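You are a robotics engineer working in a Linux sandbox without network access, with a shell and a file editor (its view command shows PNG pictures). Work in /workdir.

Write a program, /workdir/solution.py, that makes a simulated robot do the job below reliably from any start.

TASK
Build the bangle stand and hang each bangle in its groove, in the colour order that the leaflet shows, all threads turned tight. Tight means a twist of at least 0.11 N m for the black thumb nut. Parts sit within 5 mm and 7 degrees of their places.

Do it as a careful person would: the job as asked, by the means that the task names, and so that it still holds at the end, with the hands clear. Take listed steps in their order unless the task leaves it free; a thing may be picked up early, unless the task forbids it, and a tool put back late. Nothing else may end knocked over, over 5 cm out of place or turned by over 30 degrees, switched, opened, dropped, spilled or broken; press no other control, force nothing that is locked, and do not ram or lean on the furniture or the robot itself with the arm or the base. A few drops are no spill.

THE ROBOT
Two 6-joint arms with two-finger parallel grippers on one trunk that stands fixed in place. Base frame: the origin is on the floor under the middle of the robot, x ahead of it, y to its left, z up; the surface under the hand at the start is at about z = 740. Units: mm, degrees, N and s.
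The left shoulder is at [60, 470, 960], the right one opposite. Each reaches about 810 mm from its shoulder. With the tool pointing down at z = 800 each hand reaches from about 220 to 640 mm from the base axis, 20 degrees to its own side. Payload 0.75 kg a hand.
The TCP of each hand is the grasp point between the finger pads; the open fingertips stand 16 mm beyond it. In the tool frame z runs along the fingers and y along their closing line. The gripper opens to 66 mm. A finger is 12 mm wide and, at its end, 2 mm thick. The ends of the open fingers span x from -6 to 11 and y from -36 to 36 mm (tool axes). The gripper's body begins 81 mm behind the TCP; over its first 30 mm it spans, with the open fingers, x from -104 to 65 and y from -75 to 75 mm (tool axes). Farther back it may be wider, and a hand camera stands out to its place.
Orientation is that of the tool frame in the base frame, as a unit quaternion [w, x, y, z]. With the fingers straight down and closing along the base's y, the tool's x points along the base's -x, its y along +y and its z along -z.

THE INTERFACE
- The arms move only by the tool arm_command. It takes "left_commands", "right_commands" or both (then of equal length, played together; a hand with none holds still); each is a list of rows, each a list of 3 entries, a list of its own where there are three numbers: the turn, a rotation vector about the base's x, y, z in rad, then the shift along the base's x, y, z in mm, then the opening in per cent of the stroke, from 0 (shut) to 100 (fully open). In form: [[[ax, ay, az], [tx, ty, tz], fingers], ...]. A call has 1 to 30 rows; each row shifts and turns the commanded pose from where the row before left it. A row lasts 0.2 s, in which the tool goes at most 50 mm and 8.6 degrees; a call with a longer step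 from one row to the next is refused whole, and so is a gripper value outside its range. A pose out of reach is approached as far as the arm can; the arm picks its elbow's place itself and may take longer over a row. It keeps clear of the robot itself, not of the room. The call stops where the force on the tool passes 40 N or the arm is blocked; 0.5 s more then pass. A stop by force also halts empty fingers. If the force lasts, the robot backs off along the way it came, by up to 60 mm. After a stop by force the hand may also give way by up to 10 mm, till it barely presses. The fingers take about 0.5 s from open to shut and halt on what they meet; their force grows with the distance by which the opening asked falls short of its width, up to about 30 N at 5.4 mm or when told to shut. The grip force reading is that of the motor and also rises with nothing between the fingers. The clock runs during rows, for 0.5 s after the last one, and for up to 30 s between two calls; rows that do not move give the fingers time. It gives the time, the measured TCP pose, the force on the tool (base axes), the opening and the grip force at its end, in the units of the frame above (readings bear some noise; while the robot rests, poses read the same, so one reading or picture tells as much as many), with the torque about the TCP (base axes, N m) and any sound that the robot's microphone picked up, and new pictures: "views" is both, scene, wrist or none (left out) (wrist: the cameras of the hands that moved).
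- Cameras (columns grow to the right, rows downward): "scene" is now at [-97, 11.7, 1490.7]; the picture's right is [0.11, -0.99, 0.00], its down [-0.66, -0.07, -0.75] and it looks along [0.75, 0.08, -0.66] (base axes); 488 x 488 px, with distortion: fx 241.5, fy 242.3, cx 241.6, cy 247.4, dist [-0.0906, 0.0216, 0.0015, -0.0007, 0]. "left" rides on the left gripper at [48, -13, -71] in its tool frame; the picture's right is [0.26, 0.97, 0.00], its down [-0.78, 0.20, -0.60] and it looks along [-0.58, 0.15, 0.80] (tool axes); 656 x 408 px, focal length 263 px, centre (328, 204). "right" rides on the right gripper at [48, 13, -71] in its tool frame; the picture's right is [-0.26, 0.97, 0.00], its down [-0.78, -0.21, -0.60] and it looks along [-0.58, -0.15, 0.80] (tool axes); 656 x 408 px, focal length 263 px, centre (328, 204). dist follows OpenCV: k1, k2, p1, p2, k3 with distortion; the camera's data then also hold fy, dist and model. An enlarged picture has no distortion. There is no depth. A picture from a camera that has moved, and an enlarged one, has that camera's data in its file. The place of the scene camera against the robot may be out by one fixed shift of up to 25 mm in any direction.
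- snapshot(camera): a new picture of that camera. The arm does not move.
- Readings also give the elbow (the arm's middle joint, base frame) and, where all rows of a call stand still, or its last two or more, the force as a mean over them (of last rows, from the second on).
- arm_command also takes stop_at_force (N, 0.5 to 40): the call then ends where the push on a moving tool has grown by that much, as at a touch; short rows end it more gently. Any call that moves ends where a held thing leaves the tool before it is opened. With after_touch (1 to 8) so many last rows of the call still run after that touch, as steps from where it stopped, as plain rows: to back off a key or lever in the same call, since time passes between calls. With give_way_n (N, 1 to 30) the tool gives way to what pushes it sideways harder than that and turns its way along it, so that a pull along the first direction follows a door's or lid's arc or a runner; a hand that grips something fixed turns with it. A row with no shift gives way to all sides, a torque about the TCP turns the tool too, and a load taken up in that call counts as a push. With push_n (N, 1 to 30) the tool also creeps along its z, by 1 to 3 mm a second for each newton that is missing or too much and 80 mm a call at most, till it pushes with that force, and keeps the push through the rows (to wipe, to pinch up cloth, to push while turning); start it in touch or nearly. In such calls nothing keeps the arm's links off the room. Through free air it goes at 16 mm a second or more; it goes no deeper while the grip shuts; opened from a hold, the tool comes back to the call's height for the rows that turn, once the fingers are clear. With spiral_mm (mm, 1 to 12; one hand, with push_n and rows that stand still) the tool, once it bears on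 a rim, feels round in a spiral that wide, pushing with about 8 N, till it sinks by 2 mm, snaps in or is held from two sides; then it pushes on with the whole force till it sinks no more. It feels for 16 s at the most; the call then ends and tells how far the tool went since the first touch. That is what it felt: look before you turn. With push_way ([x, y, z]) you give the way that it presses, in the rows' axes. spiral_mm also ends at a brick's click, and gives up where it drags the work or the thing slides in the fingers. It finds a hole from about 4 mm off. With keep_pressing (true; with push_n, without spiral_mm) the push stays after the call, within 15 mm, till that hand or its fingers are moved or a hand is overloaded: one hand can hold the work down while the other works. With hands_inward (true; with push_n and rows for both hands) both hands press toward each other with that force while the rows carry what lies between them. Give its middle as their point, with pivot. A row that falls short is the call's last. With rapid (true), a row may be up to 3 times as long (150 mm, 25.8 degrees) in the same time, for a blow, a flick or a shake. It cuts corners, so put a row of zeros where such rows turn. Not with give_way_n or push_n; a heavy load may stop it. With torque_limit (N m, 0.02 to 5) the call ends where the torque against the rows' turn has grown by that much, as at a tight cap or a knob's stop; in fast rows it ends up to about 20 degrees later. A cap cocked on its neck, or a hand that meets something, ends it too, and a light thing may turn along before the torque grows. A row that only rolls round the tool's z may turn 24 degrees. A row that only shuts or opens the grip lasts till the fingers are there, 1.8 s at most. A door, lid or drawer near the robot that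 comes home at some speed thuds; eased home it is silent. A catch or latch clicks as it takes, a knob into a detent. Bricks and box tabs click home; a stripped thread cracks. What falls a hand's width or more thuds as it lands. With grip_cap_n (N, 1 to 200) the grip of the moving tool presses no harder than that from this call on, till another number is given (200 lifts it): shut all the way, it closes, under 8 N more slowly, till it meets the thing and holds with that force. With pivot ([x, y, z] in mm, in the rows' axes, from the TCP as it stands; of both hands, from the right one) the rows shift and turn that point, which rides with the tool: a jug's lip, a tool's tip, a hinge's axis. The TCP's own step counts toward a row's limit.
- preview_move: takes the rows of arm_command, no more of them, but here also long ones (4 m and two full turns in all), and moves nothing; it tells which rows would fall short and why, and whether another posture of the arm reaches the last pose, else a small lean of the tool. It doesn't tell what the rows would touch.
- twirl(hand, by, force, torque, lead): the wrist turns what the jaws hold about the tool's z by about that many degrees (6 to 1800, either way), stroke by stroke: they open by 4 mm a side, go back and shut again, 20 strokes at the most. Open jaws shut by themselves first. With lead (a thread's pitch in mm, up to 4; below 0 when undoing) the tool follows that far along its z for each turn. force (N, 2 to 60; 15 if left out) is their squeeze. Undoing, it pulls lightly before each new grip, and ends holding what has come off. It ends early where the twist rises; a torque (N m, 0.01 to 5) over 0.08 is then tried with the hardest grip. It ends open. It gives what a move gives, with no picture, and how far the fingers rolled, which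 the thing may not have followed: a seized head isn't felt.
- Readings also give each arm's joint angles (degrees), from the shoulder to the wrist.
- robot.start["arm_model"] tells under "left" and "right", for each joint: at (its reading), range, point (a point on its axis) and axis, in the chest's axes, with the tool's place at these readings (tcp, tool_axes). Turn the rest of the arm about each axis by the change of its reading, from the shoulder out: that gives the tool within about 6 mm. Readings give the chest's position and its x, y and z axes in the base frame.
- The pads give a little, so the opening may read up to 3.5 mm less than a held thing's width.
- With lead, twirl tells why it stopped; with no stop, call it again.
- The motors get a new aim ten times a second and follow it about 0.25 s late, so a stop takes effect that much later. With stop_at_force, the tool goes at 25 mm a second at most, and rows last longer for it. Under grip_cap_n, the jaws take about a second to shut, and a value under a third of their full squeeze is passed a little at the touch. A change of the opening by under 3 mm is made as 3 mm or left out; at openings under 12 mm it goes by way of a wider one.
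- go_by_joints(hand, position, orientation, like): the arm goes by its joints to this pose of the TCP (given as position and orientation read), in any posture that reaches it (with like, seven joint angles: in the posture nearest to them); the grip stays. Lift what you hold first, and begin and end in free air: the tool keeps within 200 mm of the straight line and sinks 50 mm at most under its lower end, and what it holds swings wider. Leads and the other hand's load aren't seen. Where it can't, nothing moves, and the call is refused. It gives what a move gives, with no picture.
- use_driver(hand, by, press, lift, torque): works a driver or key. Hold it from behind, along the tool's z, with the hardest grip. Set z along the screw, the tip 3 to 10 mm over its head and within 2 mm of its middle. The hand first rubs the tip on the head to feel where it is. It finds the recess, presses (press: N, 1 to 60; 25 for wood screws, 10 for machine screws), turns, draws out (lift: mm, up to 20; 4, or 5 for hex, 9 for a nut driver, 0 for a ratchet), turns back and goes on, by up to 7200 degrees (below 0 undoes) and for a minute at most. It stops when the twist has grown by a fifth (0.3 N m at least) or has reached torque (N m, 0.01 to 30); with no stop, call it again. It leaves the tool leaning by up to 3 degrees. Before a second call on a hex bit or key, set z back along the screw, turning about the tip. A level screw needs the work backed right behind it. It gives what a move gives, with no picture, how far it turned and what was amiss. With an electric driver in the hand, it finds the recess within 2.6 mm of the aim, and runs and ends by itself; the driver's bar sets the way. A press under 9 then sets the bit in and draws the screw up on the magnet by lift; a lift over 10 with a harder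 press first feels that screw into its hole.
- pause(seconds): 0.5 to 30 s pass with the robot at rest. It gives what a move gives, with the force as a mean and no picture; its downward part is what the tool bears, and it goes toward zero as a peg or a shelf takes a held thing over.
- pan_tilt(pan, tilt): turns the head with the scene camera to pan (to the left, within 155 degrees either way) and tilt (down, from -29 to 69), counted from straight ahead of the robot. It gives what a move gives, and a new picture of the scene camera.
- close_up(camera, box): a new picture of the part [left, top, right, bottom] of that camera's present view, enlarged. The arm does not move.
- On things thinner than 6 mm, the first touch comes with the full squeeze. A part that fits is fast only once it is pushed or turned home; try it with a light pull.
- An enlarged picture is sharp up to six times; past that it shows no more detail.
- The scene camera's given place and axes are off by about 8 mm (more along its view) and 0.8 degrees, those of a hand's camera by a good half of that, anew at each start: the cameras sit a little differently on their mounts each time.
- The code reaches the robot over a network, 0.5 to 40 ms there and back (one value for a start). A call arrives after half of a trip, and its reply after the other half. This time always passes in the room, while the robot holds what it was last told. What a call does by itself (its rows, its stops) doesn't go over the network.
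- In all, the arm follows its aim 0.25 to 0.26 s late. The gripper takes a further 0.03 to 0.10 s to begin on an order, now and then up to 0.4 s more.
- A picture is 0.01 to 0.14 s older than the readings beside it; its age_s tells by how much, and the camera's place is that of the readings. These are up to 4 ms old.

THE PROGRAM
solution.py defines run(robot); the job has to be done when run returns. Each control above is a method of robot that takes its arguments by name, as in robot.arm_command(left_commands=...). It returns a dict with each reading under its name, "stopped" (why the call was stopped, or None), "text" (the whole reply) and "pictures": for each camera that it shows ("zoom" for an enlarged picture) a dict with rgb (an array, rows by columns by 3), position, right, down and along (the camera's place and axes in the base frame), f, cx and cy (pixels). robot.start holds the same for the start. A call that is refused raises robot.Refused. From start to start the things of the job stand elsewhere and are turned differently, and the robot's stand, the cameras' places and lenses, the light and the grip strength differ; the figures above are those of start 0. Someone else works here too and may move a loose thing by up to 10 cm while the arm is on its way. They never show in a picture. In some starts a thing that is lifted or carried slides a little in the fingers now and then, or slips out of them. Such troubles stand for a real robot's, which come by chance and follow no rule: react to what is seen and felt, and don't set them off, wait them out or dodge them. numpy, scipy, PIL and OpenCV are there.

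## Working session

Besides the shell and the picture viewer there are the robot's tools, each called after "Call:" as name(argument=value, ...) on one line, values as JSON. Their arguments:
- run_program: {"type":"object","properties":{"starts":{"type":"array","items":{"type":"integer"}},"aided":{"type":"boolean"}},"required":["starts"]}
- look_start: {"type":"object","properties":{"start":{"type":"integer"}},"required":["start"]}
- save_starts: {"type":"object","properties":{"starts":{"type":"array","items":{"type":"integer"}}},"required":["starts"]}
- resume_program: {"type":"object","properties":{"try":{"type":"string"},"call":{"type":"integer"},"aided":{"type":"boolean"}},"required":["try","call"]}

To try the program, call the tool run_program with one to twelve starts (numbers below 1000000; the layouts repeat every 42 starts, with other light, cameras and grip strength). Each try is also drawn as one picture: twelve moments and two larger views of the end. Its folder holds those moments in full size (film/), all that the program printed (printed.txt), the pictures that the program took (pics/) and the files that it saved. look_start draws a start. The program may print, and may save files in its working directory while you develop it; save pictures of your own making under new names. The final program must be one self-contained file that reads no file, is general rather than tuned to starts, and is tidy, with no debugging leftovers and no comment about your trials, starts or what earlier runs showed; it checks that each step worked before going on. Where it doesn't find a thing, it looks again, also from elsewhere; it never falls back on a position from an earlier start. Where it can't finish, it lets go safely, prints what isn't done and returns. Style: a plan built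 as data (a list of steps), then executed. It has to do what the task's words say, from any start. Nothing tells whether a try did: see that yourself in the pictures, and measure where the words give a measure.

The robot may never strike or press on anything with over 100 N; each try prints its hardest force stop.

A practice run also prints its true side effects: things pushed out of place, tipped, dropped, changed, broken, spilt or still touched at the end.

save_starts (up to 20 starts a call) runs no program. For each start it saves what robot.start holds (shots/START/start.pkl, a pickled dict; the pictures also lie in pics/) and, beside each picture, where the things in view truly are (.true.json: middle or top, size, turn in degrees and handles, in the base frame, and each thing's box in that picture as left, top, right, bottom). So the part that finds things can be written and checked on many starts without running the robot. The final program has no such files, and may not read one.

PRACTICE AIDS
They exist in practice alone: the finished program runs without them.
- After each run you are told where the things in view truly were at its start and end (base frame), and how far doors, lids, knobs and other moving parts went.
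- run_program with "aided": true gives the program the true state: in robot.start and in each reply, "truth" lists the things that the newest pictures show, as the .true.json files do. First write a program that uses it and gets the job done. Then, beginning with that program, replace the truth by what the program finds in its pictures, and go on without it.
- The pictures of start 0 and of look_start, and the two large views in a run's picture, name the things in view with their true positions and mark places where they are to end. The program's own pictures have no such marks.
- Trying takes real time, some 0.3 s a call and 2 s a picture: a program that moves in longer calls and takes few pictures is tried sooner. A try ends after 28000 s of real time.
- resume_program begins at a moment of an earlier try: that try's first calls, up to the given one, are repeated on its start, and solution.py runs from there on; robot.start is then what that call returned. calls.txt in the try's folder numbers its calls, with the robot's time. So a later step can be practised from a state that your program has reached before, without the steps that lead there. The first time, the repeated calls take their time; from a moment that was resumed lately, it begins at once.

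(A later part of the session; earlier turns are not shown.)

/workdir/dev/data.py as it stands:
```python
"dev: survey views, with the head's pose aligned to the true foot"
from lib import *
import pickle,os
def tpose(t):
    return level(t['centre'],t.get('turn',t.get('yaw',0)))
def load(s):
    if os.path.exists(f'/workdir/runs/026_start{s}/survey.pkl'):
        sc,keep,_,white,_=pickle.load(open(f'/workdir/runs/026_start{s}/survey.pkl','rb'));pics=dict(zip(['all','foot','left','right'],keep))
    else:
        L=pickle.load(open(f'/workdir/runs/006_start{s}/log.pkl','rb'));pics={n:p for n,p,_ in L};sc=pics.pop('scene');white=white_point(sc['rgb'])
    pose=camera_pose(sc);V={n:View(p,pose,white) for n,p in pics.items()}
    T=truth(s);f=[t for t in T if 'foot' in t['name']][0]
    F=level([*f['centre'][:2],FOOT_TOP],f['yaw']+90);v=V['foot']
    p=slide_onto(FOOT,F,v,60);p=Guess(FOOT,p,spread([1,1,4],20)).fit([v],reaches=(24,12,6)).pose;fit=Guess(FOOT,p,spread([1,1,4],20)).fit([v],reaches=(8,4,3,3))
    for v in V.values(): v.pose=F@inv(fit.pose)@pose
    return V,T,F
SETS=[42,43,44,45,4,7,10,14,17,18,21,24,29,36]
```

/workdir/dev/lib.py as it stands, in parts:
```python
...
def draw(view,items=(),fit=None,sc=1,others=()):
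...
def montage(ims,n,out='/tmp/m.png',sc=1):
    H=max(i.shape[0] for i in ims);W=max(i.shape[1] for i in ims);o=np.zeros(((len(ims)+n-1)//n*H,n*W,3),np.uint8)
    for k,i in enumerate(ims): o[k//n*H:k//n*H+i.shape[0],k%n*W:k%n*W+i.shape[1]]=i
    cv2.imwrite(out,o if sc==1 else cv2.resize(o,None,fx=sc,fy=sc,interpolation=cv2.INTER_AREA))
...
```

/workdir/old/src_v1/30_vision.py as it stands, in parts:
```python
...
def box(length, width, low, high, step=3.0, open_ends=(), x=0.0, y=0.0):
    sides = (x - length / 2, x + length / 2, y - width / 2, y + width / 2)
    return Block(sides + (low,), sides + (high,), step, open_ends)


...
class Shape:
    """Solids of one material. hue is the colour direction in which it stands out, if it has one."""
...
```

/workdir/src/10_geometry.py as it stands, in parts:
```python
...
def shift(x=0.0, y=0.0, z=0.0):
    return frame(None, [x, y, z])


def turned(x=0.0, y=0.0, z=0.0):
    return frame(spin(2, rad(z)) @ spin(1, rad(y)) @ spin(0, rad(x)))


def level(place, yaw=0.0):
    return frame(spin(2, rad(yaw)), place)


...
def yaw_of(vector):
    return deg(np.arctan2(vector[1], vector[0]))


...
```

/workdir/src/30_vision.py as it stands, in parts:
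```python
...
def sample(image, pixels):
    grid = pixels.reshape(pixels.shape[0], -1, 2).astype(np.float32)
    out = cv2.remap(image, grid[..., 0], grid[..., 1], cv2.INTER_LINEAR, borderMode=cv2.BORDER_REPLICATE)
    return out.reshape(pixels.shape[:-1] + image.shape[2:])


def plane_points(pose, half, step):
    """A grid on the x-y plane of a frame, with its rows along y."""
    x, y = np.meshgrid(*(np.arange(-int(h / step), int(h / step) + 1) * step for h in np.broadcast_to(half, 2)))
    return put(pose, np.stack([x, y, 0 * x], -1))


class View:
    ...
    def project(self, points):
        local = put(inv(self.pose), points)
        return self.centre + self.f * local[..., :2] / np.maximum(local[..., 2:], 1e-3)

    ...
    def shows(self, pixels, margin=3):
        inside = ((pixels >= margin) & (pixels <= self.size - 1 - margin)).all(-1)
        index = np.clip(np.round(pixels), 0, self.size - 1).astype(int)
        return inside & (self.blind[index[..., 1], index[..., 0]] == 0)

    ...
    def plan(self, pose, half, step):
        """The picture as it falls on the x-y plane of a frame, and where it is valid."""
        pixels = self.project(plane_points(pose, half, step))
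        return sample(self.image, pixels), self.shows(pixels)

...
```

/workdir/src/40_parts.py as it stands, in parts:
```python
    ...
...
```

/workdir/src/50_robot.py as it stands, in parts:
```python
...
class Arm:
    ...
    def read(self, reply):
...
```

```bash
        guess.count, guess.share = count, hits / max(outlines, 1)
        guess.info = info[6 * number:6 * number + 6, 6 * number:6 * number + 6]


def slide_onto(shape, pose, view, reach):
    """The pose swung about the camera so that the shape covers most of its material, within reach pixels."""
    shrink, skin = max(1.0, reach / 20), shape.skins[0]
    size = (view.size / shrink).astype(int)
    mask = mask_of(skin.solids, pose, lambda points: view.project(points) / shrink, size)
    template = 2.0 * mask - cv2.dilate(mask, np.ones((11, 11), np.uint8))
    score = np.where(skin.material(view.image), 1.0, np.where(view.image.mean(-1) > 60, -1.0, 0)) * (view.blind == 0)
    pad = int(reach / shrink)
    score = np.pad(cv2.resize(score, tuple(size), interpolation=cv2.INTER_AREA), pad)
    fits = cv2.matchTemplate(score.astype(np.float32), template.astype(np.float32), cv2.TM_CCORR)
    fits *= 1 - 0.03 * (np.mgrid[-1:1:fits.shape[0] * 1j, -1:1:fits.shape[1] * 1j] ** 2).sum(0)
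    moved = (np.array(cv2.minMaxLoc(fits)[3]) - pad) * shrink
    middle = np.argwhere(mask).mean(0)[::-1] * shrink if mask.any() else view.centre
    return turn_about(view.eye, np.cross(unit(view.rays(middle)), unit(view.rays(middle + moved)))) @ pose


def evidence(view, skin, others):
    """A map of a skin's material: 1 where it shows, 0 where it does not, between where known things may hide it."""
    shown, hidden = skin.material(view.image) & (view.blind == 0), view.blind > 0
    for shape, pose in others:
        if view.depth(put(pose, shape.corners)).min() > 20:
            hidden |= mask_of(shape.hull, pose, view.project, view.size) > 0
            for theirs in shape.skins:
                if theirs.material is skin.material:
                    shown &= cv2.dilate(mask_of(theirs.solids, pose, view.project, view.size), np.ones((5, 5))) == 0
    return np.where(shown, 1.0, 0.4 * hidden).astype(np.float32)


def templates(shape, pose, view, centre, step):
    """For each skin, its picture on the level plane through centre, less a band around the whole shape."""
    half = int(np.abs(view.onto(put(pose, shape.corners), centre[2]) - centre).max().clip(0, 300) / step) + 7
    masks = [mask_of(skin.solids, pose, lambda points: (view.onto(points, centre[2]) - centre)[:, :2] / step + half,
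                     [2 * half + 1] * 2) for skin in shape.skins]
    whole = np.bitwise_or.reduce(masks)
    band = cv2.dilate(whole, cv2.getStructuringElement(cv2.MORPH_ELLIPSE, (9, 9))) - whole
    insides = [mask * (np.sum(masks, axis=0) == 1) for mask in masks]
    return [(inside / max(inside.sum(), 1) - band / max(band.sum(), 1)).astype(np.float32) for inside in insides]


def search(view, shape, rests, centre, reach, others=(), count=3):
    """Where a shape may lie on the level through centre and within reach of it: (likeness, pose), best first.

    A rest is a way to lie, as a pose over the support and the turns about the vertical that are worth trying.
    """
    maps = [evidence(view, skin, others) for skin in shape.skins]
    step, peaks = float(np.clip(shape.radius / 20, 1, 2.5)), []
    for rest, yaws in rests:
        middle = put(rest, shape.middle)
        tiles = int(reach * np.ptp(put(rest, shape.corners)[:, 2]) / (9 * norm(centre - view.eye))) + 1
        half = reach / tiles
        border = int(1.5 * shape.radius / step) + 8
        for x, y in product(np.linspace(half - reach, reach - half, tiles), repeat=2):
            spot = centre + [x, y, middle[2]]
            points = plane_points(level(spot), half + border * step, step)
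            pixels, inner = view.project(points), np.s_[border:-border, border:-border]
            plans = [np.where(view.shows(pixels, 0), sample(image, pixels), np.float32(0.4)) for image in maps]
            if max(plan.max() for plan in plans) < 0.9:
                continue
            poses = [level(spot, yaw) @ shift(*-middle) @ rest for yaw in yaws]
            scores = np.array([np.mean([cv2.filter2D(plan, -1, template)[inner] for plan, template
                                        in zip(plans, templates(shape, pose, view, spot, step))], axis=0)
                               for pose in poses])
            best = scores.max(0)
            for row, column in np.argwhere((best > 0.2) & (best == cv2.dilate(best, np.ones((15, 15))))):
                pose = shift(*points[inner][row, column] - spot) @ poses[scores[:, row, column].argmax()]
                peaks.append((float(best[row, column]), pose))
    return sorted(peaks, key=first, reverse=True)[:count]


def best_match(score, template, angles):
    """Where and at which angle a template fits a map best: (match, pixel, angle)."""
    middle, best = (template.shape[1] / 2 - 0.5, template.shape[0] / 2 - 0.5), (-np.inf,)
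    for angle in angles:
        kernel = cv2.warpAffine(template, cv2.getRotationMatrix2D(middle, -angle, 1), template.shape[::-1])
        _, top, _, pixel = cv2.minMaxLoc(cv2.filter2D(score, -1, kernel, borderType=cv2.BORDER_CONSTANT))
        best = max(best, (top / np.abs(template).sum(), pixel, angle))
    return best


def find_rectangle(view, material, half, inner, outer, centre, reach, step, angles):
    """The level pose of a rectangle whose material reaches inner mm in from its sides, and how well it matches."""
    size = int((norm(half) + outer) / step) + 1
    y, x = np.abs(np.mgrid[-size:size + 1, -size:size + 1] * step)
    beyond = np.maximum(x - half[0], y - half[1])
    inside = (beyond < 0) & (beyond >= -inner)
    template = np.where(inside, 1, np.where((beyond < outer) & (beyond >= -inner - outer), -1, 0)).astype(np.float32)
    colour, valid = view.plan(level(centre), reach, step)
    score, pixel, angle = best_match((np.where(material(colour), 1, -1) * valid).astype(np.float32), template, angles)
    return level(plane_points(level(centre), reach, step)[pixel[::-1]], angle), score


def line_profiles(view, origin, half, yaws, response):
    """For frames turned about an origin: how strongly a response of the picture runs along y, at each x."""
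    for yaw in yaws:
        pose = origin @ turned(z=yaw)
        colour, valid = view.plan(pose, half, 2.0)
        yield pose @ shift(x=-half[0]), np.median(response(colour.mean(-1)) * valid, axis=0)
E
cat > src/40_parts.py <<'E'


# ------------------------------------------------------------------- parts

TABLE, TRAY_FLOOR, FOOT_TOP, WALL_Y = 740.0, 748.0, 764.0, -610.0
WOOD_HUE, DARK_HUE = np.array([1.0, 0.0, -1.0]), np.full(3, -0.5)
FINGERTIP, PAD_X = 16.0, 2.7


def hsv(colour):
    return np.moveaxis(cv2.cvtColor(colour.astype(np.float32), cv2.COLOR_RGB2HSV), -1, 0)


def paint(hue, width, least, most=1.01):
    """The test for a colour: its hue within a width, and its saturation within bounds."""
    def material(colour):
        own, saturation, value = hsv(colour)
        return (np.abs(wrap(own - hue)) < width) & (saturation > least) & (saturation < most) & (value > 30)
    return material


def is_dark(colour):
    return colour.max(-1) < 75


def is_black(colour):
    return colour.max(-1) < 56


def is_white(colour):
    return (colour.min(-1) > 120) & (colour.min(-1) > 0.9 * colour.max(-1))


def is_steel(colour):
    return colour[..., 0] - colour[..., 2] < 0.14 * colour.max(-1)


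is_wood, is_cream, is_velvet = paint(31, 17, 0.22, 0.68), paint(45, 30, 0.085, 0.24), paint(262, 26, 0.09, 0.32)
BANGLE_PAINT = {"red": paint(1, 11, 0.45), "orange": paint(24, 11, 0.66), "yellow": paint(49, 11, 0.62),
                "green": paint(115, 28, 0.33), "teal": paint(179, 20, 0.33), "blue": paint(224, 18, 0.38),
                "purple": paint(275, 22, 0.35), "pink": paint(333, 15, 0.25), "white": is_white, "black": is_black}


def finger(side, width, reach):
    """The last stretch of a finger, in the tool's frame."""
    inner = side * width / 2
    return Block((-2.35 - 0.32 * reach, 7.75 + 0.2 * reach, inner + side * 0.083 * reach,
                  inner + side * (1.6 + 0.435 * reach), FINGERTIP - reach),
                 (-2.35, 7.75, inner, inner + side * 1.6, FINGERTIP), reach / 16, open_ends=[0])


@lru_cache(maxsize=None)
def fingers(width):
    roots = [Block((-24, 28, side * (width / 2 + 4), side * (width / 2 + 28), -81),
                   (-18, 25, side * (width / 2 + 3), side * (width / 2 + 22), -24)) for side in (-1, 1)]
    return Shape(Skin([finger(side, width, 56) for side in (-1, 1)] + roots, is_black))


@lru_cache(maxsize=None)
def whole_hand(hand, width):
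    """The fingers with their rail, the wrist, the motor and the camera."""
    body = [box(36, 152, -88, -62), box(68, 50, -200, -85, x=-4), box(71, 44, -128, -86, x=-70.5),
            box(51, 28, -86, -60, x=40.5, y=13 * SIDE[hand])]
    return Shape(Skin(fingers(width).solids + body, is_black))


ARM_LINK = Shape(Skin([Tube(32, -20, 300, step=8)], is_black))

# Fixtures. A tray's frame is the middle of its floor, x away from the robot.
TRAY_HALF = np.array([130.5, 110.5])
TRAY = Shape(hull=[box(*2 * TRAY_HALF, -8, 0)])
POST_HOLDER = Shape(Skin([box(32, 190, 0, 24, x=102)], is_black))
RACK = Shape(hull=[box(40, 200, 0, 18, x=x) for x in (11, -81)])
SIGN_HOLDER = Shape(Skin([box(22, 82, -2, 10)], is_wood, WOOD_HUE))
LEAFLET = Shape(hull=[Block((0, 150, -200, 310, 0), (76, 78, -200, 310, 290))])

# The foot's frame: the middle of its top face, x from the sign's slot toward the tall post's hole.
HOLE_X = {"short": -64.0, "middling": 16.0, "tall": 96.0}
SLOT_X, HOLE_DEPTH, SLOT_DEPTH = -105.0, 18.0, 10.0
FOOT_HALF = np.array([120.0, 80.0])
FOOT_LIPS = np.vstack([hole_lips([x, 0, -1.2], 16.4) for x in HOLE_X.values()])
FOOT = Shape(Skin([box(*2 * FOOT_HALF, -21, 0, 4.0)], is_wood, WOOD_HUE, lambda eye: FOOT_LIPS))

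POST_LENGTH = {"short": 102.0, "middling": 152.0, "tall": 202.0}
TENON, STUD, HUB, THREAD = 30.0, 14.0, 32.0, 6.0
ROLL_HALF = {"long": 105.0, "short": 67.0}
INNER, OUTER = 43.0, 81.0
HUB_LIPS = np.vstack([hole_lips([0, 0, side * 14.8], 10.4, 2.0) for side in (1, -1)])
BANGLE_RADIUS, BANGLE_BORE, GROOVE_RADIUS = 29.75, 25.0, 12.5

# What there is to know of a kind of part. width is what the gripper reads on it, entry how deep it goes into its
# place, lift how far it has to rise out of its holder; flip turns it into the pose that looks most like its own.
Kind = namedtuple("Kind", "shape grasps symmetries rests entry lift flip", defaults=(None,))

# A grasp: the tool's pose in the part's frame once it is held, and a lean that it may have while taking it.
Grasp = namedtuple("Grasp", "cost pose width opening lean", defaults=(IDENTITY,))


def pinch(point, yaw, tilt, depth):
    """The tool's pose whose fingertips reach this deep past a point."""
    return tool_pose(point, yaw, tilt) @ shift(-PAD_X, 0, depth - FINGERTIP)


def rest(height, period, step, **turns):
    return shift(z=height) @ turned(**turns), np.arange(0, period, step)


def post_kind(length):
    """The frame is the middle of the lower end. Above the shoulder come the tenon and the stud."""
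    shoulder = length - STUD - TENON
    shape = Shape(Skin([box(16, 16, 0, shoulder), box(10, 10, shoulder, shoulder + TENON - 1.2, 2.0)], is_wood, WOOD_HUE),
                  Skin([Tube(3, length - STUD, length - 0.8, step=1.0, rims=())], is_steel, -WOOD_HUE))
    grasps = [Grasp(0, pinch([0, 0, shoulder - 10], 0, tilt, 5), 15.0, 30) for tilt in range(-70, 71, 10)]
    return Kind(shape, grasps, [turned(z=yaw) for yaw in range(0, 360, 90)],
                [rest(0, 90, 15), rest(8, 360, 5, x=90)], HOLE_DEPTH, 40)


def roll_kind(half):
    """The frame is the middle of the hub, y along the roll and z along the hub's hole."""
    bounds = [HUB / 2] + [y + side * 11 for y in (INNER, OUTER) if y < half for side in (-1, 1)] + [half]
    velvet = [Tube(GROOVE_RADIUS if i % 2 else 15, *sorted([side * start, side * end]), axis=1, rims=[side] * (end == half))
              for i, (start, end) in enumerate(zip(bounds, bounds[1:])) for side in (-1, 1)]
    hub = box(HUB, HUB, -HUB / 2, HUB / 2, 2.0)
    shape = Shape(Skin([hub], is_wood, WOOD_HUE, lambda eye: HUB_LIPS[HUB_LIPS[:, 2] * unit(eye)[2] > 6]),
                  Skin(velvet, is_velvet), hull=[hub, Tube(15, -half, half, axis=1)])
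    grasps = [Grasp(0, pinch([0, 0, 3], 90, tilt, 6), 31.2, 46) for tilt in range(-50, 51, 5)]
    return Kind(shape, grasps, [turned(y=over, z=yaw) for over in (0, 180) for yaw in (0, 180)],
                [rest(HUB / 2, 180, 5), rest(HUB / 2, 180, 5, y=90)], TENON + STUD, 35)


def nut_kind():
    """The frame is the middle of the knurled head, z away from the collar."""
    shape = Shape(Skin([Tube(10.8, -5, 5, step=1.5), Tube(7.5, -9, -5, step=1.5)], is_black, DARK_HUE))
    grasps = [Grasp(cost, pinch([0, 0, 0], 0, tilt, 4), 20.4, opening)
              for tilt in range(-60, 61, 6) for cost, opening in ((0, 33), (0.8, 27))]
    return Kind(shape, grasps, [turned(z=yaw) for yaw in range(0, 360, 10)],
                [rest(9, 1, 1), rest(10.8, 360, 15, x=90), rest(5, 1, 1, x=180)], STUD - 2 - THREAD, 45,
                shift(z=-2) @ turned(x=180) @ shift(z=2))


def sign_kind():
    """The frame is the middle of the lower edge, with the print toward -x."""
    grasps = [Grasp((lean / 8) ** 2, pinch([0, 0, 39], yaw, tilt, 5), 3.0, 22,
                    turn_about([0, 0, FINGERTIP - 5], rad(lean) * EX))
              for yaw in (-90, 90) for tilt in range(-45, 46, 15) for lean in range(-24, 25, 4)]
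    return Kind(Shape(Skin([box(4, 66, 0, 44, 2.0)], is_cream)), grasps, [IDENTITY],
                [rest(0, 180, 6), rest(2, 180, 6, y=90)], SLOT_DEPTH, 30)


def bangle_kind(material):
    """The frame is the middle of the ring, y along its axis. It is held by its faces, or lying flat by its wall."""
    wall = (BANGLE_RADIUS + BANGLE_BORE) / 2
    grasps = [Grasp(0, pinch([0, 0, wall], 0, 0, 4.5), 11.2, 26)]
    grasps += [Grasp(2, turned(x=90) @ pinch([0, wall, 2], 0, tilt, 3), 4.0, 18) for tilt in (-50, -40, 40, 50)]
    return Kind(Shape(Skin([Tube(BANGLE_RADIUS, -6, 6, BANGLE_BORE, axis=1)], material)), grasps,
                [turned(y=roll) @ turned(z=yaw) for roll in range(0, 360, 8) for yaw in (0, 180)],
                [rest(BANGLE_RADIUS, 180, 10), rest(6, 1, 1, x=90)], 0, 45)


KINDS = {"sign": sign_kind(), "nut": nut_kind(),
         **{f"{size} post": post_kind(length) for size, length in POST_LENGTH.items()},
         **{f"{size} roll": roll_kind(half) for size, half in ROLL_HALF.items()},
         **{f"{colour} bangle": bangle_kind(material) for colour, material in BANGLE_PAINT.items()}}
E
python - <<'E'
import re
p='/workdir/dev/lib.py';s=open(p).read()
s=s.replace("for _f in sorted(glob.glob('/workdir/src/*.py')):","import os\nfor _f in sorted(glob.glob('/workdir/src/*.py')):\n  if os.path.basename(_f)<os.environ.get('UPTO','99'):")
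s=s.replace("""        for r in visible_edges(shape,pose,view,others,0): dot(view.project(put(pose,r[:3])),(0,0,255))
    if fit is not None:
        for s in fit.seen:
            if s[0] is view:
                for u in s[2]: dot(u,(0,255,0))
""","""        for sk in shape.skins:
            for r in visible_edges(shape,sk,pose,view,others,0): dot(view.project(put(pose,r[:3])),(0,0,255))
        if not shape.skins:
            for p in shape.points: dot(view.project(put(pose,p)),(255,0,0))
""")
open(p,'w').write(s)
p='/workdir/dev/data.py';s=open(p).read()
s=s.replace("p=Fit(FOOT,p,[v],spread([1,1,4],20),reaches=(24,12,6)).pose;fit=Fit(FOOT,p,[v],spread([1,1,4],20),reaches=(8,4,3,3))","p=Guess(FOOT,p,spread([1,1,4],20)).fit([v],reaches=(24,12,6)).pose;fit=Guess(FOOT,p,spread([1,1,4],20)).fit([v],reaches=(8,4,3,3))")
open(p,'w').write(s)
E
cd dev; cat > t_survey.py <<'E'
from data import *
import time
for s in SETS:
    V,T,F=load(s);v=V['all'];out=[]
    t0=time.time()
    for side,name,off in((1,'tall post',-102),(-1,'red bangle',-11)):
        P,sc=find_rectangle(v,is_wood,TRAY_HALF,6,6,np.array([480,side*290,TRAY_FLOOR]),(300,240),3.0,range(-24,25,2))
        P2,sc2=find_rectangle(V['left' if side>0 else 'right'],is_wood,TRAY_HALF,5,5,P[:3,3],(180,180),1.5,yaw_of(P[:3,0])+np.arange(-2,2.1,1))
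        t=[t for t in T if t['name']==name][0];R=level(t['centre'],t['yaw']+90)@shift(off)
        out+=[(inv(R)@P)[:2,3],round(sc,2),(inv(R)@P2)[:2,3],round(yaw_of((inv(R)@P2)[:3,0]),1),round(sc2,2)]
    print(s,*out,round(time.time()-t0,2))
E
UPTO=50 python t_survey.py
```

```text
42 [-35.66  -1.66] 0.39 [-25.08  -0.94] 0.0 0.4 [-0.82  2.08] 0.49 [0.4  0.35] 0.0 0.54 0.16
43 [-107.18   29.73] 0.39 [-108.1    37.17] 7.0 0.41 [-1.  2.] 0.45 [ 2. -1.] 0.0 0.58 0.16
44 [-98. 201.] 0.42 [-98. 216.] 0.0 0.51 [-0.98  1.21] 0.49 [ 0.49 -0.32] 0.0 0.5 0.16
45 [ 0.45 -3.16] 0.39 [-27.12  -0.98] -0.0 0.42 [-0.03  0.62] 0.44 [ 0.02 -0.88] 0.0 0.56 0.16
4 [-31.1   -3.84] 0.39 [-55.62   0.06] 2.0 0.4 [-1.03 -0.58] 0.49 [ 0.42 -2.13] -0.0 0.55 0.16
7 [-1.82  0.35] 0.47 [-24.7    2.07] 0.0 0.44 [-1.17 -0.1 ] 0.5 [27.45 -1.59] -1.0 0.51 0.16
10 [-24.  -1.] 0.43 [-25.5   2. ] 0.0 0.49 [-2.  0.] 0.54 [26.5 -1.5] 0.0 0.56 0.16
14 [-1.04 -0.6 ] 0.4 [-29.63   1.41] -1.0 0.45 [-1.06  1.58] 0.45 [27.52 -0.42] -1.0 0.52 0.16
17 [ 0.29 -0.4 ] 0.48 [0.11 1.09] -1.0 0.43 [-1.84  2.03] 0.5 [-0.59  0.32] -1.0 0.52 0.16
18 [-4.21 -2.27] 0.44 [-2.97  0.85] 1.0 0.5 [3.02 1.14] 0.5 [ 2.99 -0.36] 0.0 0.52 0.16
21 [-1.53 -3.31] 0.41 [-17.73  -0.16] 0.0 0.52 [-0.22  2.03] 0.44 [ 1.54 -0.83] -0.0 0.57 0.16
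24 [-100. -113.] 0.36 [ -55. -104.] 0.0 0.39 [121.04   1.08] 0.48 [120.98  -1.92] -1.0 0.5 0.16
29 [ 0.89 -1.47] 0.5 [-0.56  0.08] -0.0 0.49 [0.13 1.95] 0.45 [30.01 -0.66] 0.0 0.5 0.16
36 [ 0.59 -0.83] 0.43 [-1.21  0.29] 0.0 0.44 [0.95 0.23] 0.48 [31.09 -0.45] 1.0 0.45 0.16
```

```bash
cd /workdir; python - <<'E'
p='src/30_vision.py';s=open(p).read()
a=s.index('def best_match');b=s.index('def line_profiles')
s=s[:a]+'''def find_rectangle(view, material, half, inner, outer, centre, reach, step, yaws):
    """How well and where a level rectangle fits, whose material reaches inner mm in from its sides."""
    size = int((norm(half) + outer) / step) + 1
    colour, valid = view.plan(level(centre), reach, step)
    shown, best = (material(colour) & valid).astype(np.float32), (-np.inf, None)
    for yaw in yaws:
        beyond = (np.abs(plane_points(turned(z=-yaw), size * step + 0.1, step)[..., :2]) - half).max(-1)
        inside = (beyond < 0) & (beyond >= -inner)
        band = (beyond < outer) & (beyond >= -inner - outer) & ~inside
        template = (inside / inside.sum() - band / band.sum()).astype(np.float32)
        _, score, _, pixel = cv2.minMaxLoc(cv2.filter2D(shown, -1, template, borderType=cv2.BORDER_CONSTANT))
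        best = max(best, (score, level(plane_points(level(centre), reach, step)[pixel[::-1]], yaw)), key=first)
    return best


'''+s[b:]
open(p,'w').write(s)
E
cd dev; sed -i 's/P,sc=find/sc,P=find/; s/P2,sc2=find/sc2,P2=find/' t_survey.py; UPTO=50 python t_survey.py
```

```text
42 [ 0.8  -0.04] 0.2 [-0.67 -0.35] 0.0 0.22 [-0.82  2.08] 0.36 [1.88 0.09] 0.0 0.48 0.22
43 [  63.53 -179.02] 0.17 [-4.38 -7.52] 5.0 0.13 [-1.  2.] 0.28 [ 0.5 -1. ] 0.0 0.48 0.22
44 [-98. 201.] 0.19 [-98. 216.] 0.0 0.28 [-0.98  1.21] 0.37 [ 0.49 -0.32] 0.0 0.44 0.23
45 [-129.07 -245.55] 0.24 [-130.3  -226.03] 7.0 0.21 [ 0.08 -2.38] 0.25 [ 0.02 -0.88] 0.0 0.47 0.22
4 [ -72.07 -252.77] 0.2 [ -42.48 -170.95] 16.0 0.08 [-1.03 -0.58] 0.35 [ 0.42 -2.13] -0.0 0.49 0.22
7 [-1.82  0.35] 0.41 [-0.51  2.02] 0.0 0.41 [-1.17 -0.1 ] 0.43 [ 0.32 -0.33] -1.0 0.47 0.22
10 [ 0. -1.] 0.24 [4.5 0.5] -1.0 0.33 [-2.  0.] 0.44 [-0.5 -1.5] 0.0 0.49 0.22
14 [-1.04 -0.6 ] 0.3 [-1.09  0.9 ] 0.0 0.39 [-0.96 -1.42] 0.32 [ 0.54 -1.37] -1.0 0.46 0.22
17 [ 0.29 -0.4 ] 0.43 [1.6  1.27] -1.0 0.41 [-1.84  2.03] 0.39 [-2.07  0.55] -1.0 0.51 0.22
18 [-1.22 -2.  ] 0.25 [-1.35 -0.51] 1.0 0.44 [3.02 1.14] 0.36 [ 2.99 -0.36] 0.0 0.5 0.22
21 [-0.96 -0.36] 0.24 [ 0.51 -0.65] 0.0 0.44 [ 0.04 -0.96] 0.29 [ 1.54 -0.83] -0.0 0.53 0.21
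24 [-1. -2.] 0.22 [2. 1.] 0.0 0.3 [-2.    0.23] 0.35 [-0.5  0.2] 0.0 0.47 0.22
29 [ 0.89 -1.47] 0.33 [0.94 0.03] -0.0 0.4 [0.13 1.95] 0.34 [ 1.36 -1.16] 0.0 0.44 0.22
36 [ 0.59 -0.83] 0.33 [ 0.59 -0.83] 0.0 0.39 [0.95 0.23] 0.4 [2.44 0.04] 1.0 0.45 0.21
```

```bash
cd /workdir/dev; cat > t_plan.py <<'E'
from data import *
ims=[]
for s in SETS[:12]:
    V,T,F=load(s);v=V['all']
    c,ok=v.plan(level([520,0,TABLE]),(380,640),3.0)
    im=np.clip(c*ok[...,None],0,255).astype(np.uint8)[::-1,::-1,::-1].transpose(1,0,2)
    ims.append(np.ascontiguousarray(im))
montage(ims,3)
E
UPTO=50 python t_plan.py
```

```text
(no output)
```

View /tmp/m.png

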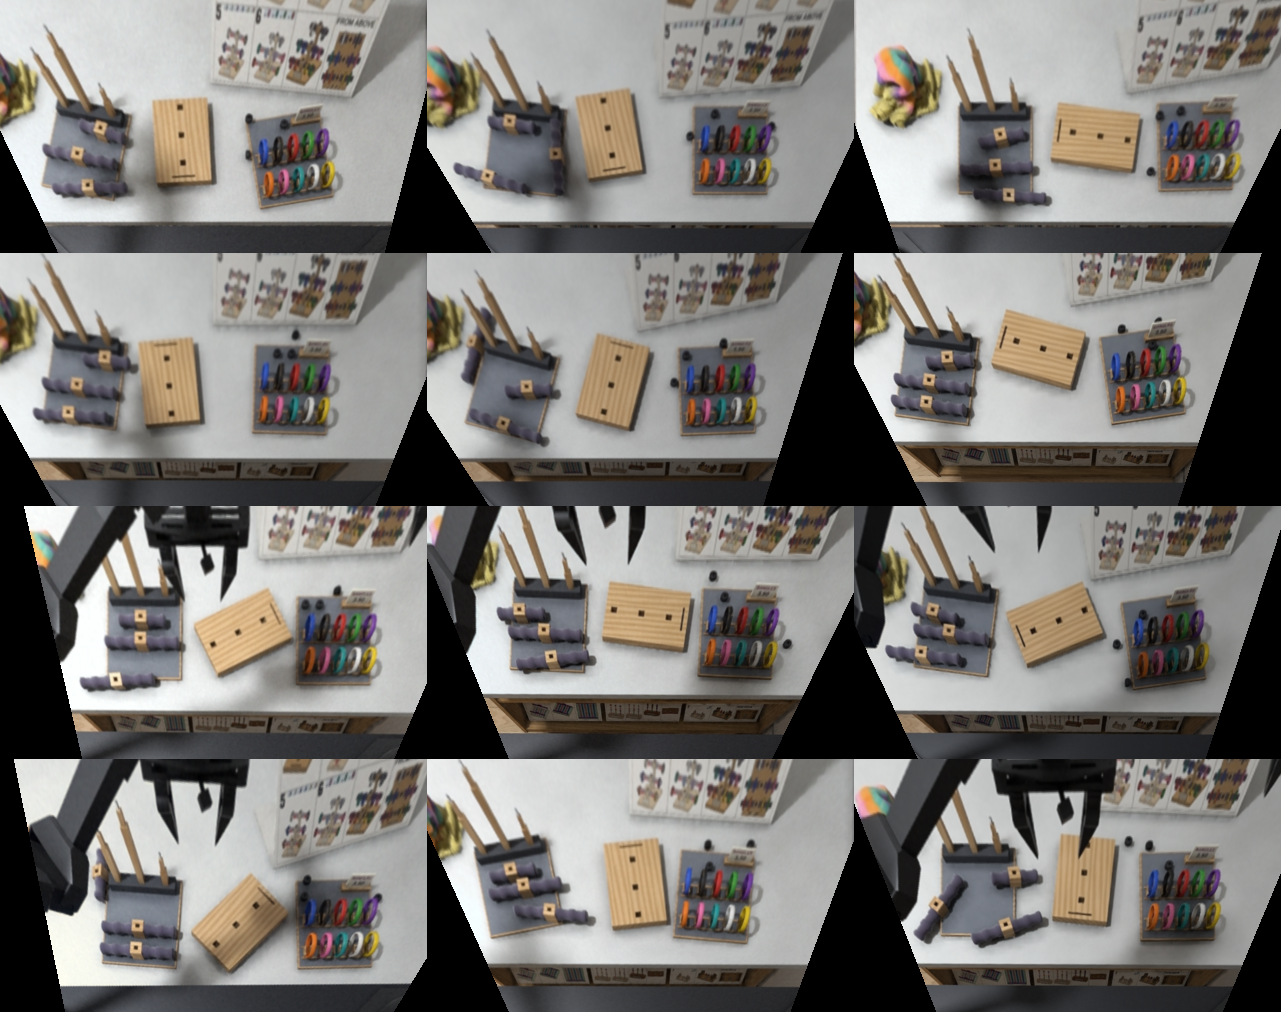

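```bash
cd /workdir; python - <<'E'
p='src/30_vision.py';s=open(p).read()
a=s.index('def find_rectangle');b=s.index('def line_profiles')
s=s[:a]+'''def find_rectangle(view, material, half, inner, outer, around, reach, step, yaws):
    """How well and where a level rectangle fits near a pose; its material reaches inner mm in from its sides."""
    size = int((norm(half) + outer) / step) + 1
    points = plane_points(around, np.add(reach, size * step), step)
    pixels, best = view.project(points), (-np.inf, None)
    shown = (material(sample(view.image, pixels)) & view.shows(pixels)).astype(np.float32)
    for yaw in yaws:
        beyond = (np.abs(plane_points(turned(z=-yaw), size * step + 0.1, step)[..., :2]) - half).max(-1)
        inside = (beyond < 0) & (beyond >= -inner)
        band = (beyond < outer) & (beyond >= -inner - outer) & ~inside
        template = (inside / inside.sum() - band / band.sum()).astype(np.float32)
        _, score, _, (column, row) = cv2.minMaxLoc(cv2.matchTemplate(shown, template, cv2.TM_CCORR))
        best = max(best, (score, level(points[row + size, column + size], yaw_of(around[:3, 0]) + yaw)), key=first)
    return best


def find_line(view, around, half, yaws, response):
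    """The frame, turned about a pose, along whose y axis a response of the picture is strongest, and that strength."""
    best = (-np.inf, None)
    for yaw in yaws:
        pose = around @ turned(z=yaw)
        colour, valid = view.plan(pose, half, 2.0)
        strength = np.median(response(colour.mean(-1)) * valid, axis=0)[5:-5]
        best = max(best, (strength.max(), pose @ shift(x=2.0 * strength.argmax() + 10 - half[0])), key=first)
    return best
'''
open(p,'w').write(s)
E
cd dev; cat > t_survey.py <<'E'
from data import *
import time
ims=[]
def darker(colour):
    light=colour.min(-1)
    return light<0.6*np.percentile(light,80)
def step_up(g): return np.log((np.roll(g,-2,1)+10)/(np.roll(g,2,1)+10))*(np.roll(g,-3,1)>0.6*np.percentile(g,80))
def ridge(g): return 1-g/np.maximum(np.minimum(np.roll(g,2,1),np.roll(g,-2,1)),30)
for s in SETS:
    V,T,F=load(s);v=V['all'];out=[];items=[]
    t0=time.time()
    for side,name,off in((1,'tall post',-102),(-1,'red bangle',-11)):
        sc,P=find_rectangle(v,darker,TRAY_HALF,200,25,shift(470,side*300,TRAY_FLOOR),(150,110),4.0,range(-24,25,3))
        sc2,P2=find_rectangle(V['left' if side>0 else 'right'],is_wood,TRAY_HALF,5,5,P,18,1.5,range(-6,7))
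        t=[t for t in T if t['name']==name][0];R=level(t['centre'],t['yaw']+90)@shift(off)
        out+=[(inv(R)@P)[:2,3].round(),round(yaw_of((inv(R)@P)[:3,0])),round(sc,2),(inv(R)@P2)[:2,3].round(),round(yaw_of((inv(R)@P2)[:3,0]),1),round(sc2,2),'|']
        items.append((TRAY,P2))
    e,E=find_line(v,shift(P2[0,3]-220,0,TABLE),(80,300),np.arange(-6,6.1,1),step_up)
    w=V.get('leaf',v)
    l,L=find_line(v,shift(P2[0,3]+240,P2[1,3]+40,TABLE),(110,150),np.arange(-12,26,1),ridge)
    print(s,*out,E[:2,3],round(yaw_of(E[:3,0])),round(e,2),L[:2,3],round(yaw_of(L[:3,0])),round(l,3),round(time.time()-t0,2))
    ims.append(draw(v,items+[(LEAFLET,L),(Shape(hull=[box(1,900,0,1)]),E)])[40:400])
montage(ims[:12],3)
E
UPTO=50 python t_survey.py
```

```text
42 [ -9. -23.] 9 0.55 [-4. -5.] 3.0 0.1 | [-2. -6.] -1 0.78 [1. 0.] 0.0 0.48 | [234.02   0.  ] 0 0.74 [ 628.18 -182.68] -6 0.046 0.25
43 [-1. -8.] 1 0.56 [ 1. -2.] -0.0 0.23 | [-4. -3.] 0 0.84 [0. 0.] 0.0 0.47 | [232.5   0. ] 0 0.77 [ 618.74 -230.58] 5 0.031 0.25
44 [11. -3.] 0 0.68 [-1.  0.] 0.0 0.39 | [-4. -2.] 2 0.8 [ 0. -0.] 0.0 0.45 | [232.42   0.  ] 0 0.78 [ 647.14 -346.6 ] 10 0.038 0.25
45 [ 0. -7.] 2 0.61 [-0. -1.] -0.0 0.31 | [-5. -5.] -1 0.9 [-0. -2.] -0.0 0.44 | [282.65   0.  ] 0 0.69 [ 680.65 -189.24] 0 0.029 0.25
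4 [ -4. -40.] -2 0.45 [ -1. -25.] -0.0 0.15 | [-3. -5.] 1 0.84 [ 1. -1.] 0.0 0.5 | [282.34   0.  ] 0 0.76 [ 702.77 -188.93] 12 0.054 0.26
7 [-2. -6.] 1 0.66 [-1.  2.] -0.0 0.43 | [-5. -7.] 0 0.78 [ 1. -1.] -1.0 0.48 | [332.99   0.  ] 0 0.76 [ 768.96 -180.79] 10 0.089 0.26
10 [17. -4.] 0 0.62 [5. 0.] -1.0 0.32 | [-9. -4.] 3 0.73 [-2. -1.] 0.0 0.48 | [285.33   0.  ] 0 0.68 [ 745.31 -315.77] 3 0.045 0.26
14 [-3. -5.] -1 0.66 [-1. -0.] -0.0 0.39 | [-21.  -7.] -1 0.78 [-4.  0.] -1.0 0.37 | [332.87   0.  ] 0 0.78 [ 734.87 -245.37] 0 0.067 0.26
17 [ 2. -5.] 1 0.7 [0. 1.] -0.0 0.42 | [-11.  -9.] 3 0.74 [-1.  1.] -1.0 0.51 | [282.4   0. ] 0 0.77 [ 706.76 -249.18] 10 0.067 0.26
18 [-0. -3.] -1 0.63 [-2.  0.] 1.0 0.46 | [ 2. -3.] 2 0.73 [ 3. -1.] 0.0 0.53 | [219.42   0.  ] 0 1.07 [ 614.69 -326.46] 18 0.043 0.26
21 [ -1. -11.] 1 0.67 [ 0. -0.] 0.0 0.45 | [-6. -3.] -1 0.82 [ 2. -1.] -0.0 0.53 | [283.77   0.  ] 0 0.75 [ 715.79 -177.38] -4 0.043 0.26
24 [ 49. -25.] 24 0.43 [ 30. -15.] 22.0 0.05 | [-24.  -5.] -4 0.75 [-21.   0.] -0.0 0.31 | [283.31   0.  ] 0 0.82 [ 733.29 -287.28] -2 0.05 0.26
29 [-0. -5.] 1 0.47 [-0.  1.] 0.0 0.41 | [-27. -10.] -8 0.69 [-29.  -0.] -2.0 0.15 | [333.48   0.  ] 0 0.77 [ 799.28 -246.62] -6 0.055 0.26
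36 [ 0. -3.] 1 0.67 [ 0. -0.] 0.0 0.4 | [-5. -1.] 2 0.64 [ 2. -1.] -0.0 0.47 | [333.41   0.  ] 0 0.76 [ 763.67 -324.58] 17 0.046 0.26
```

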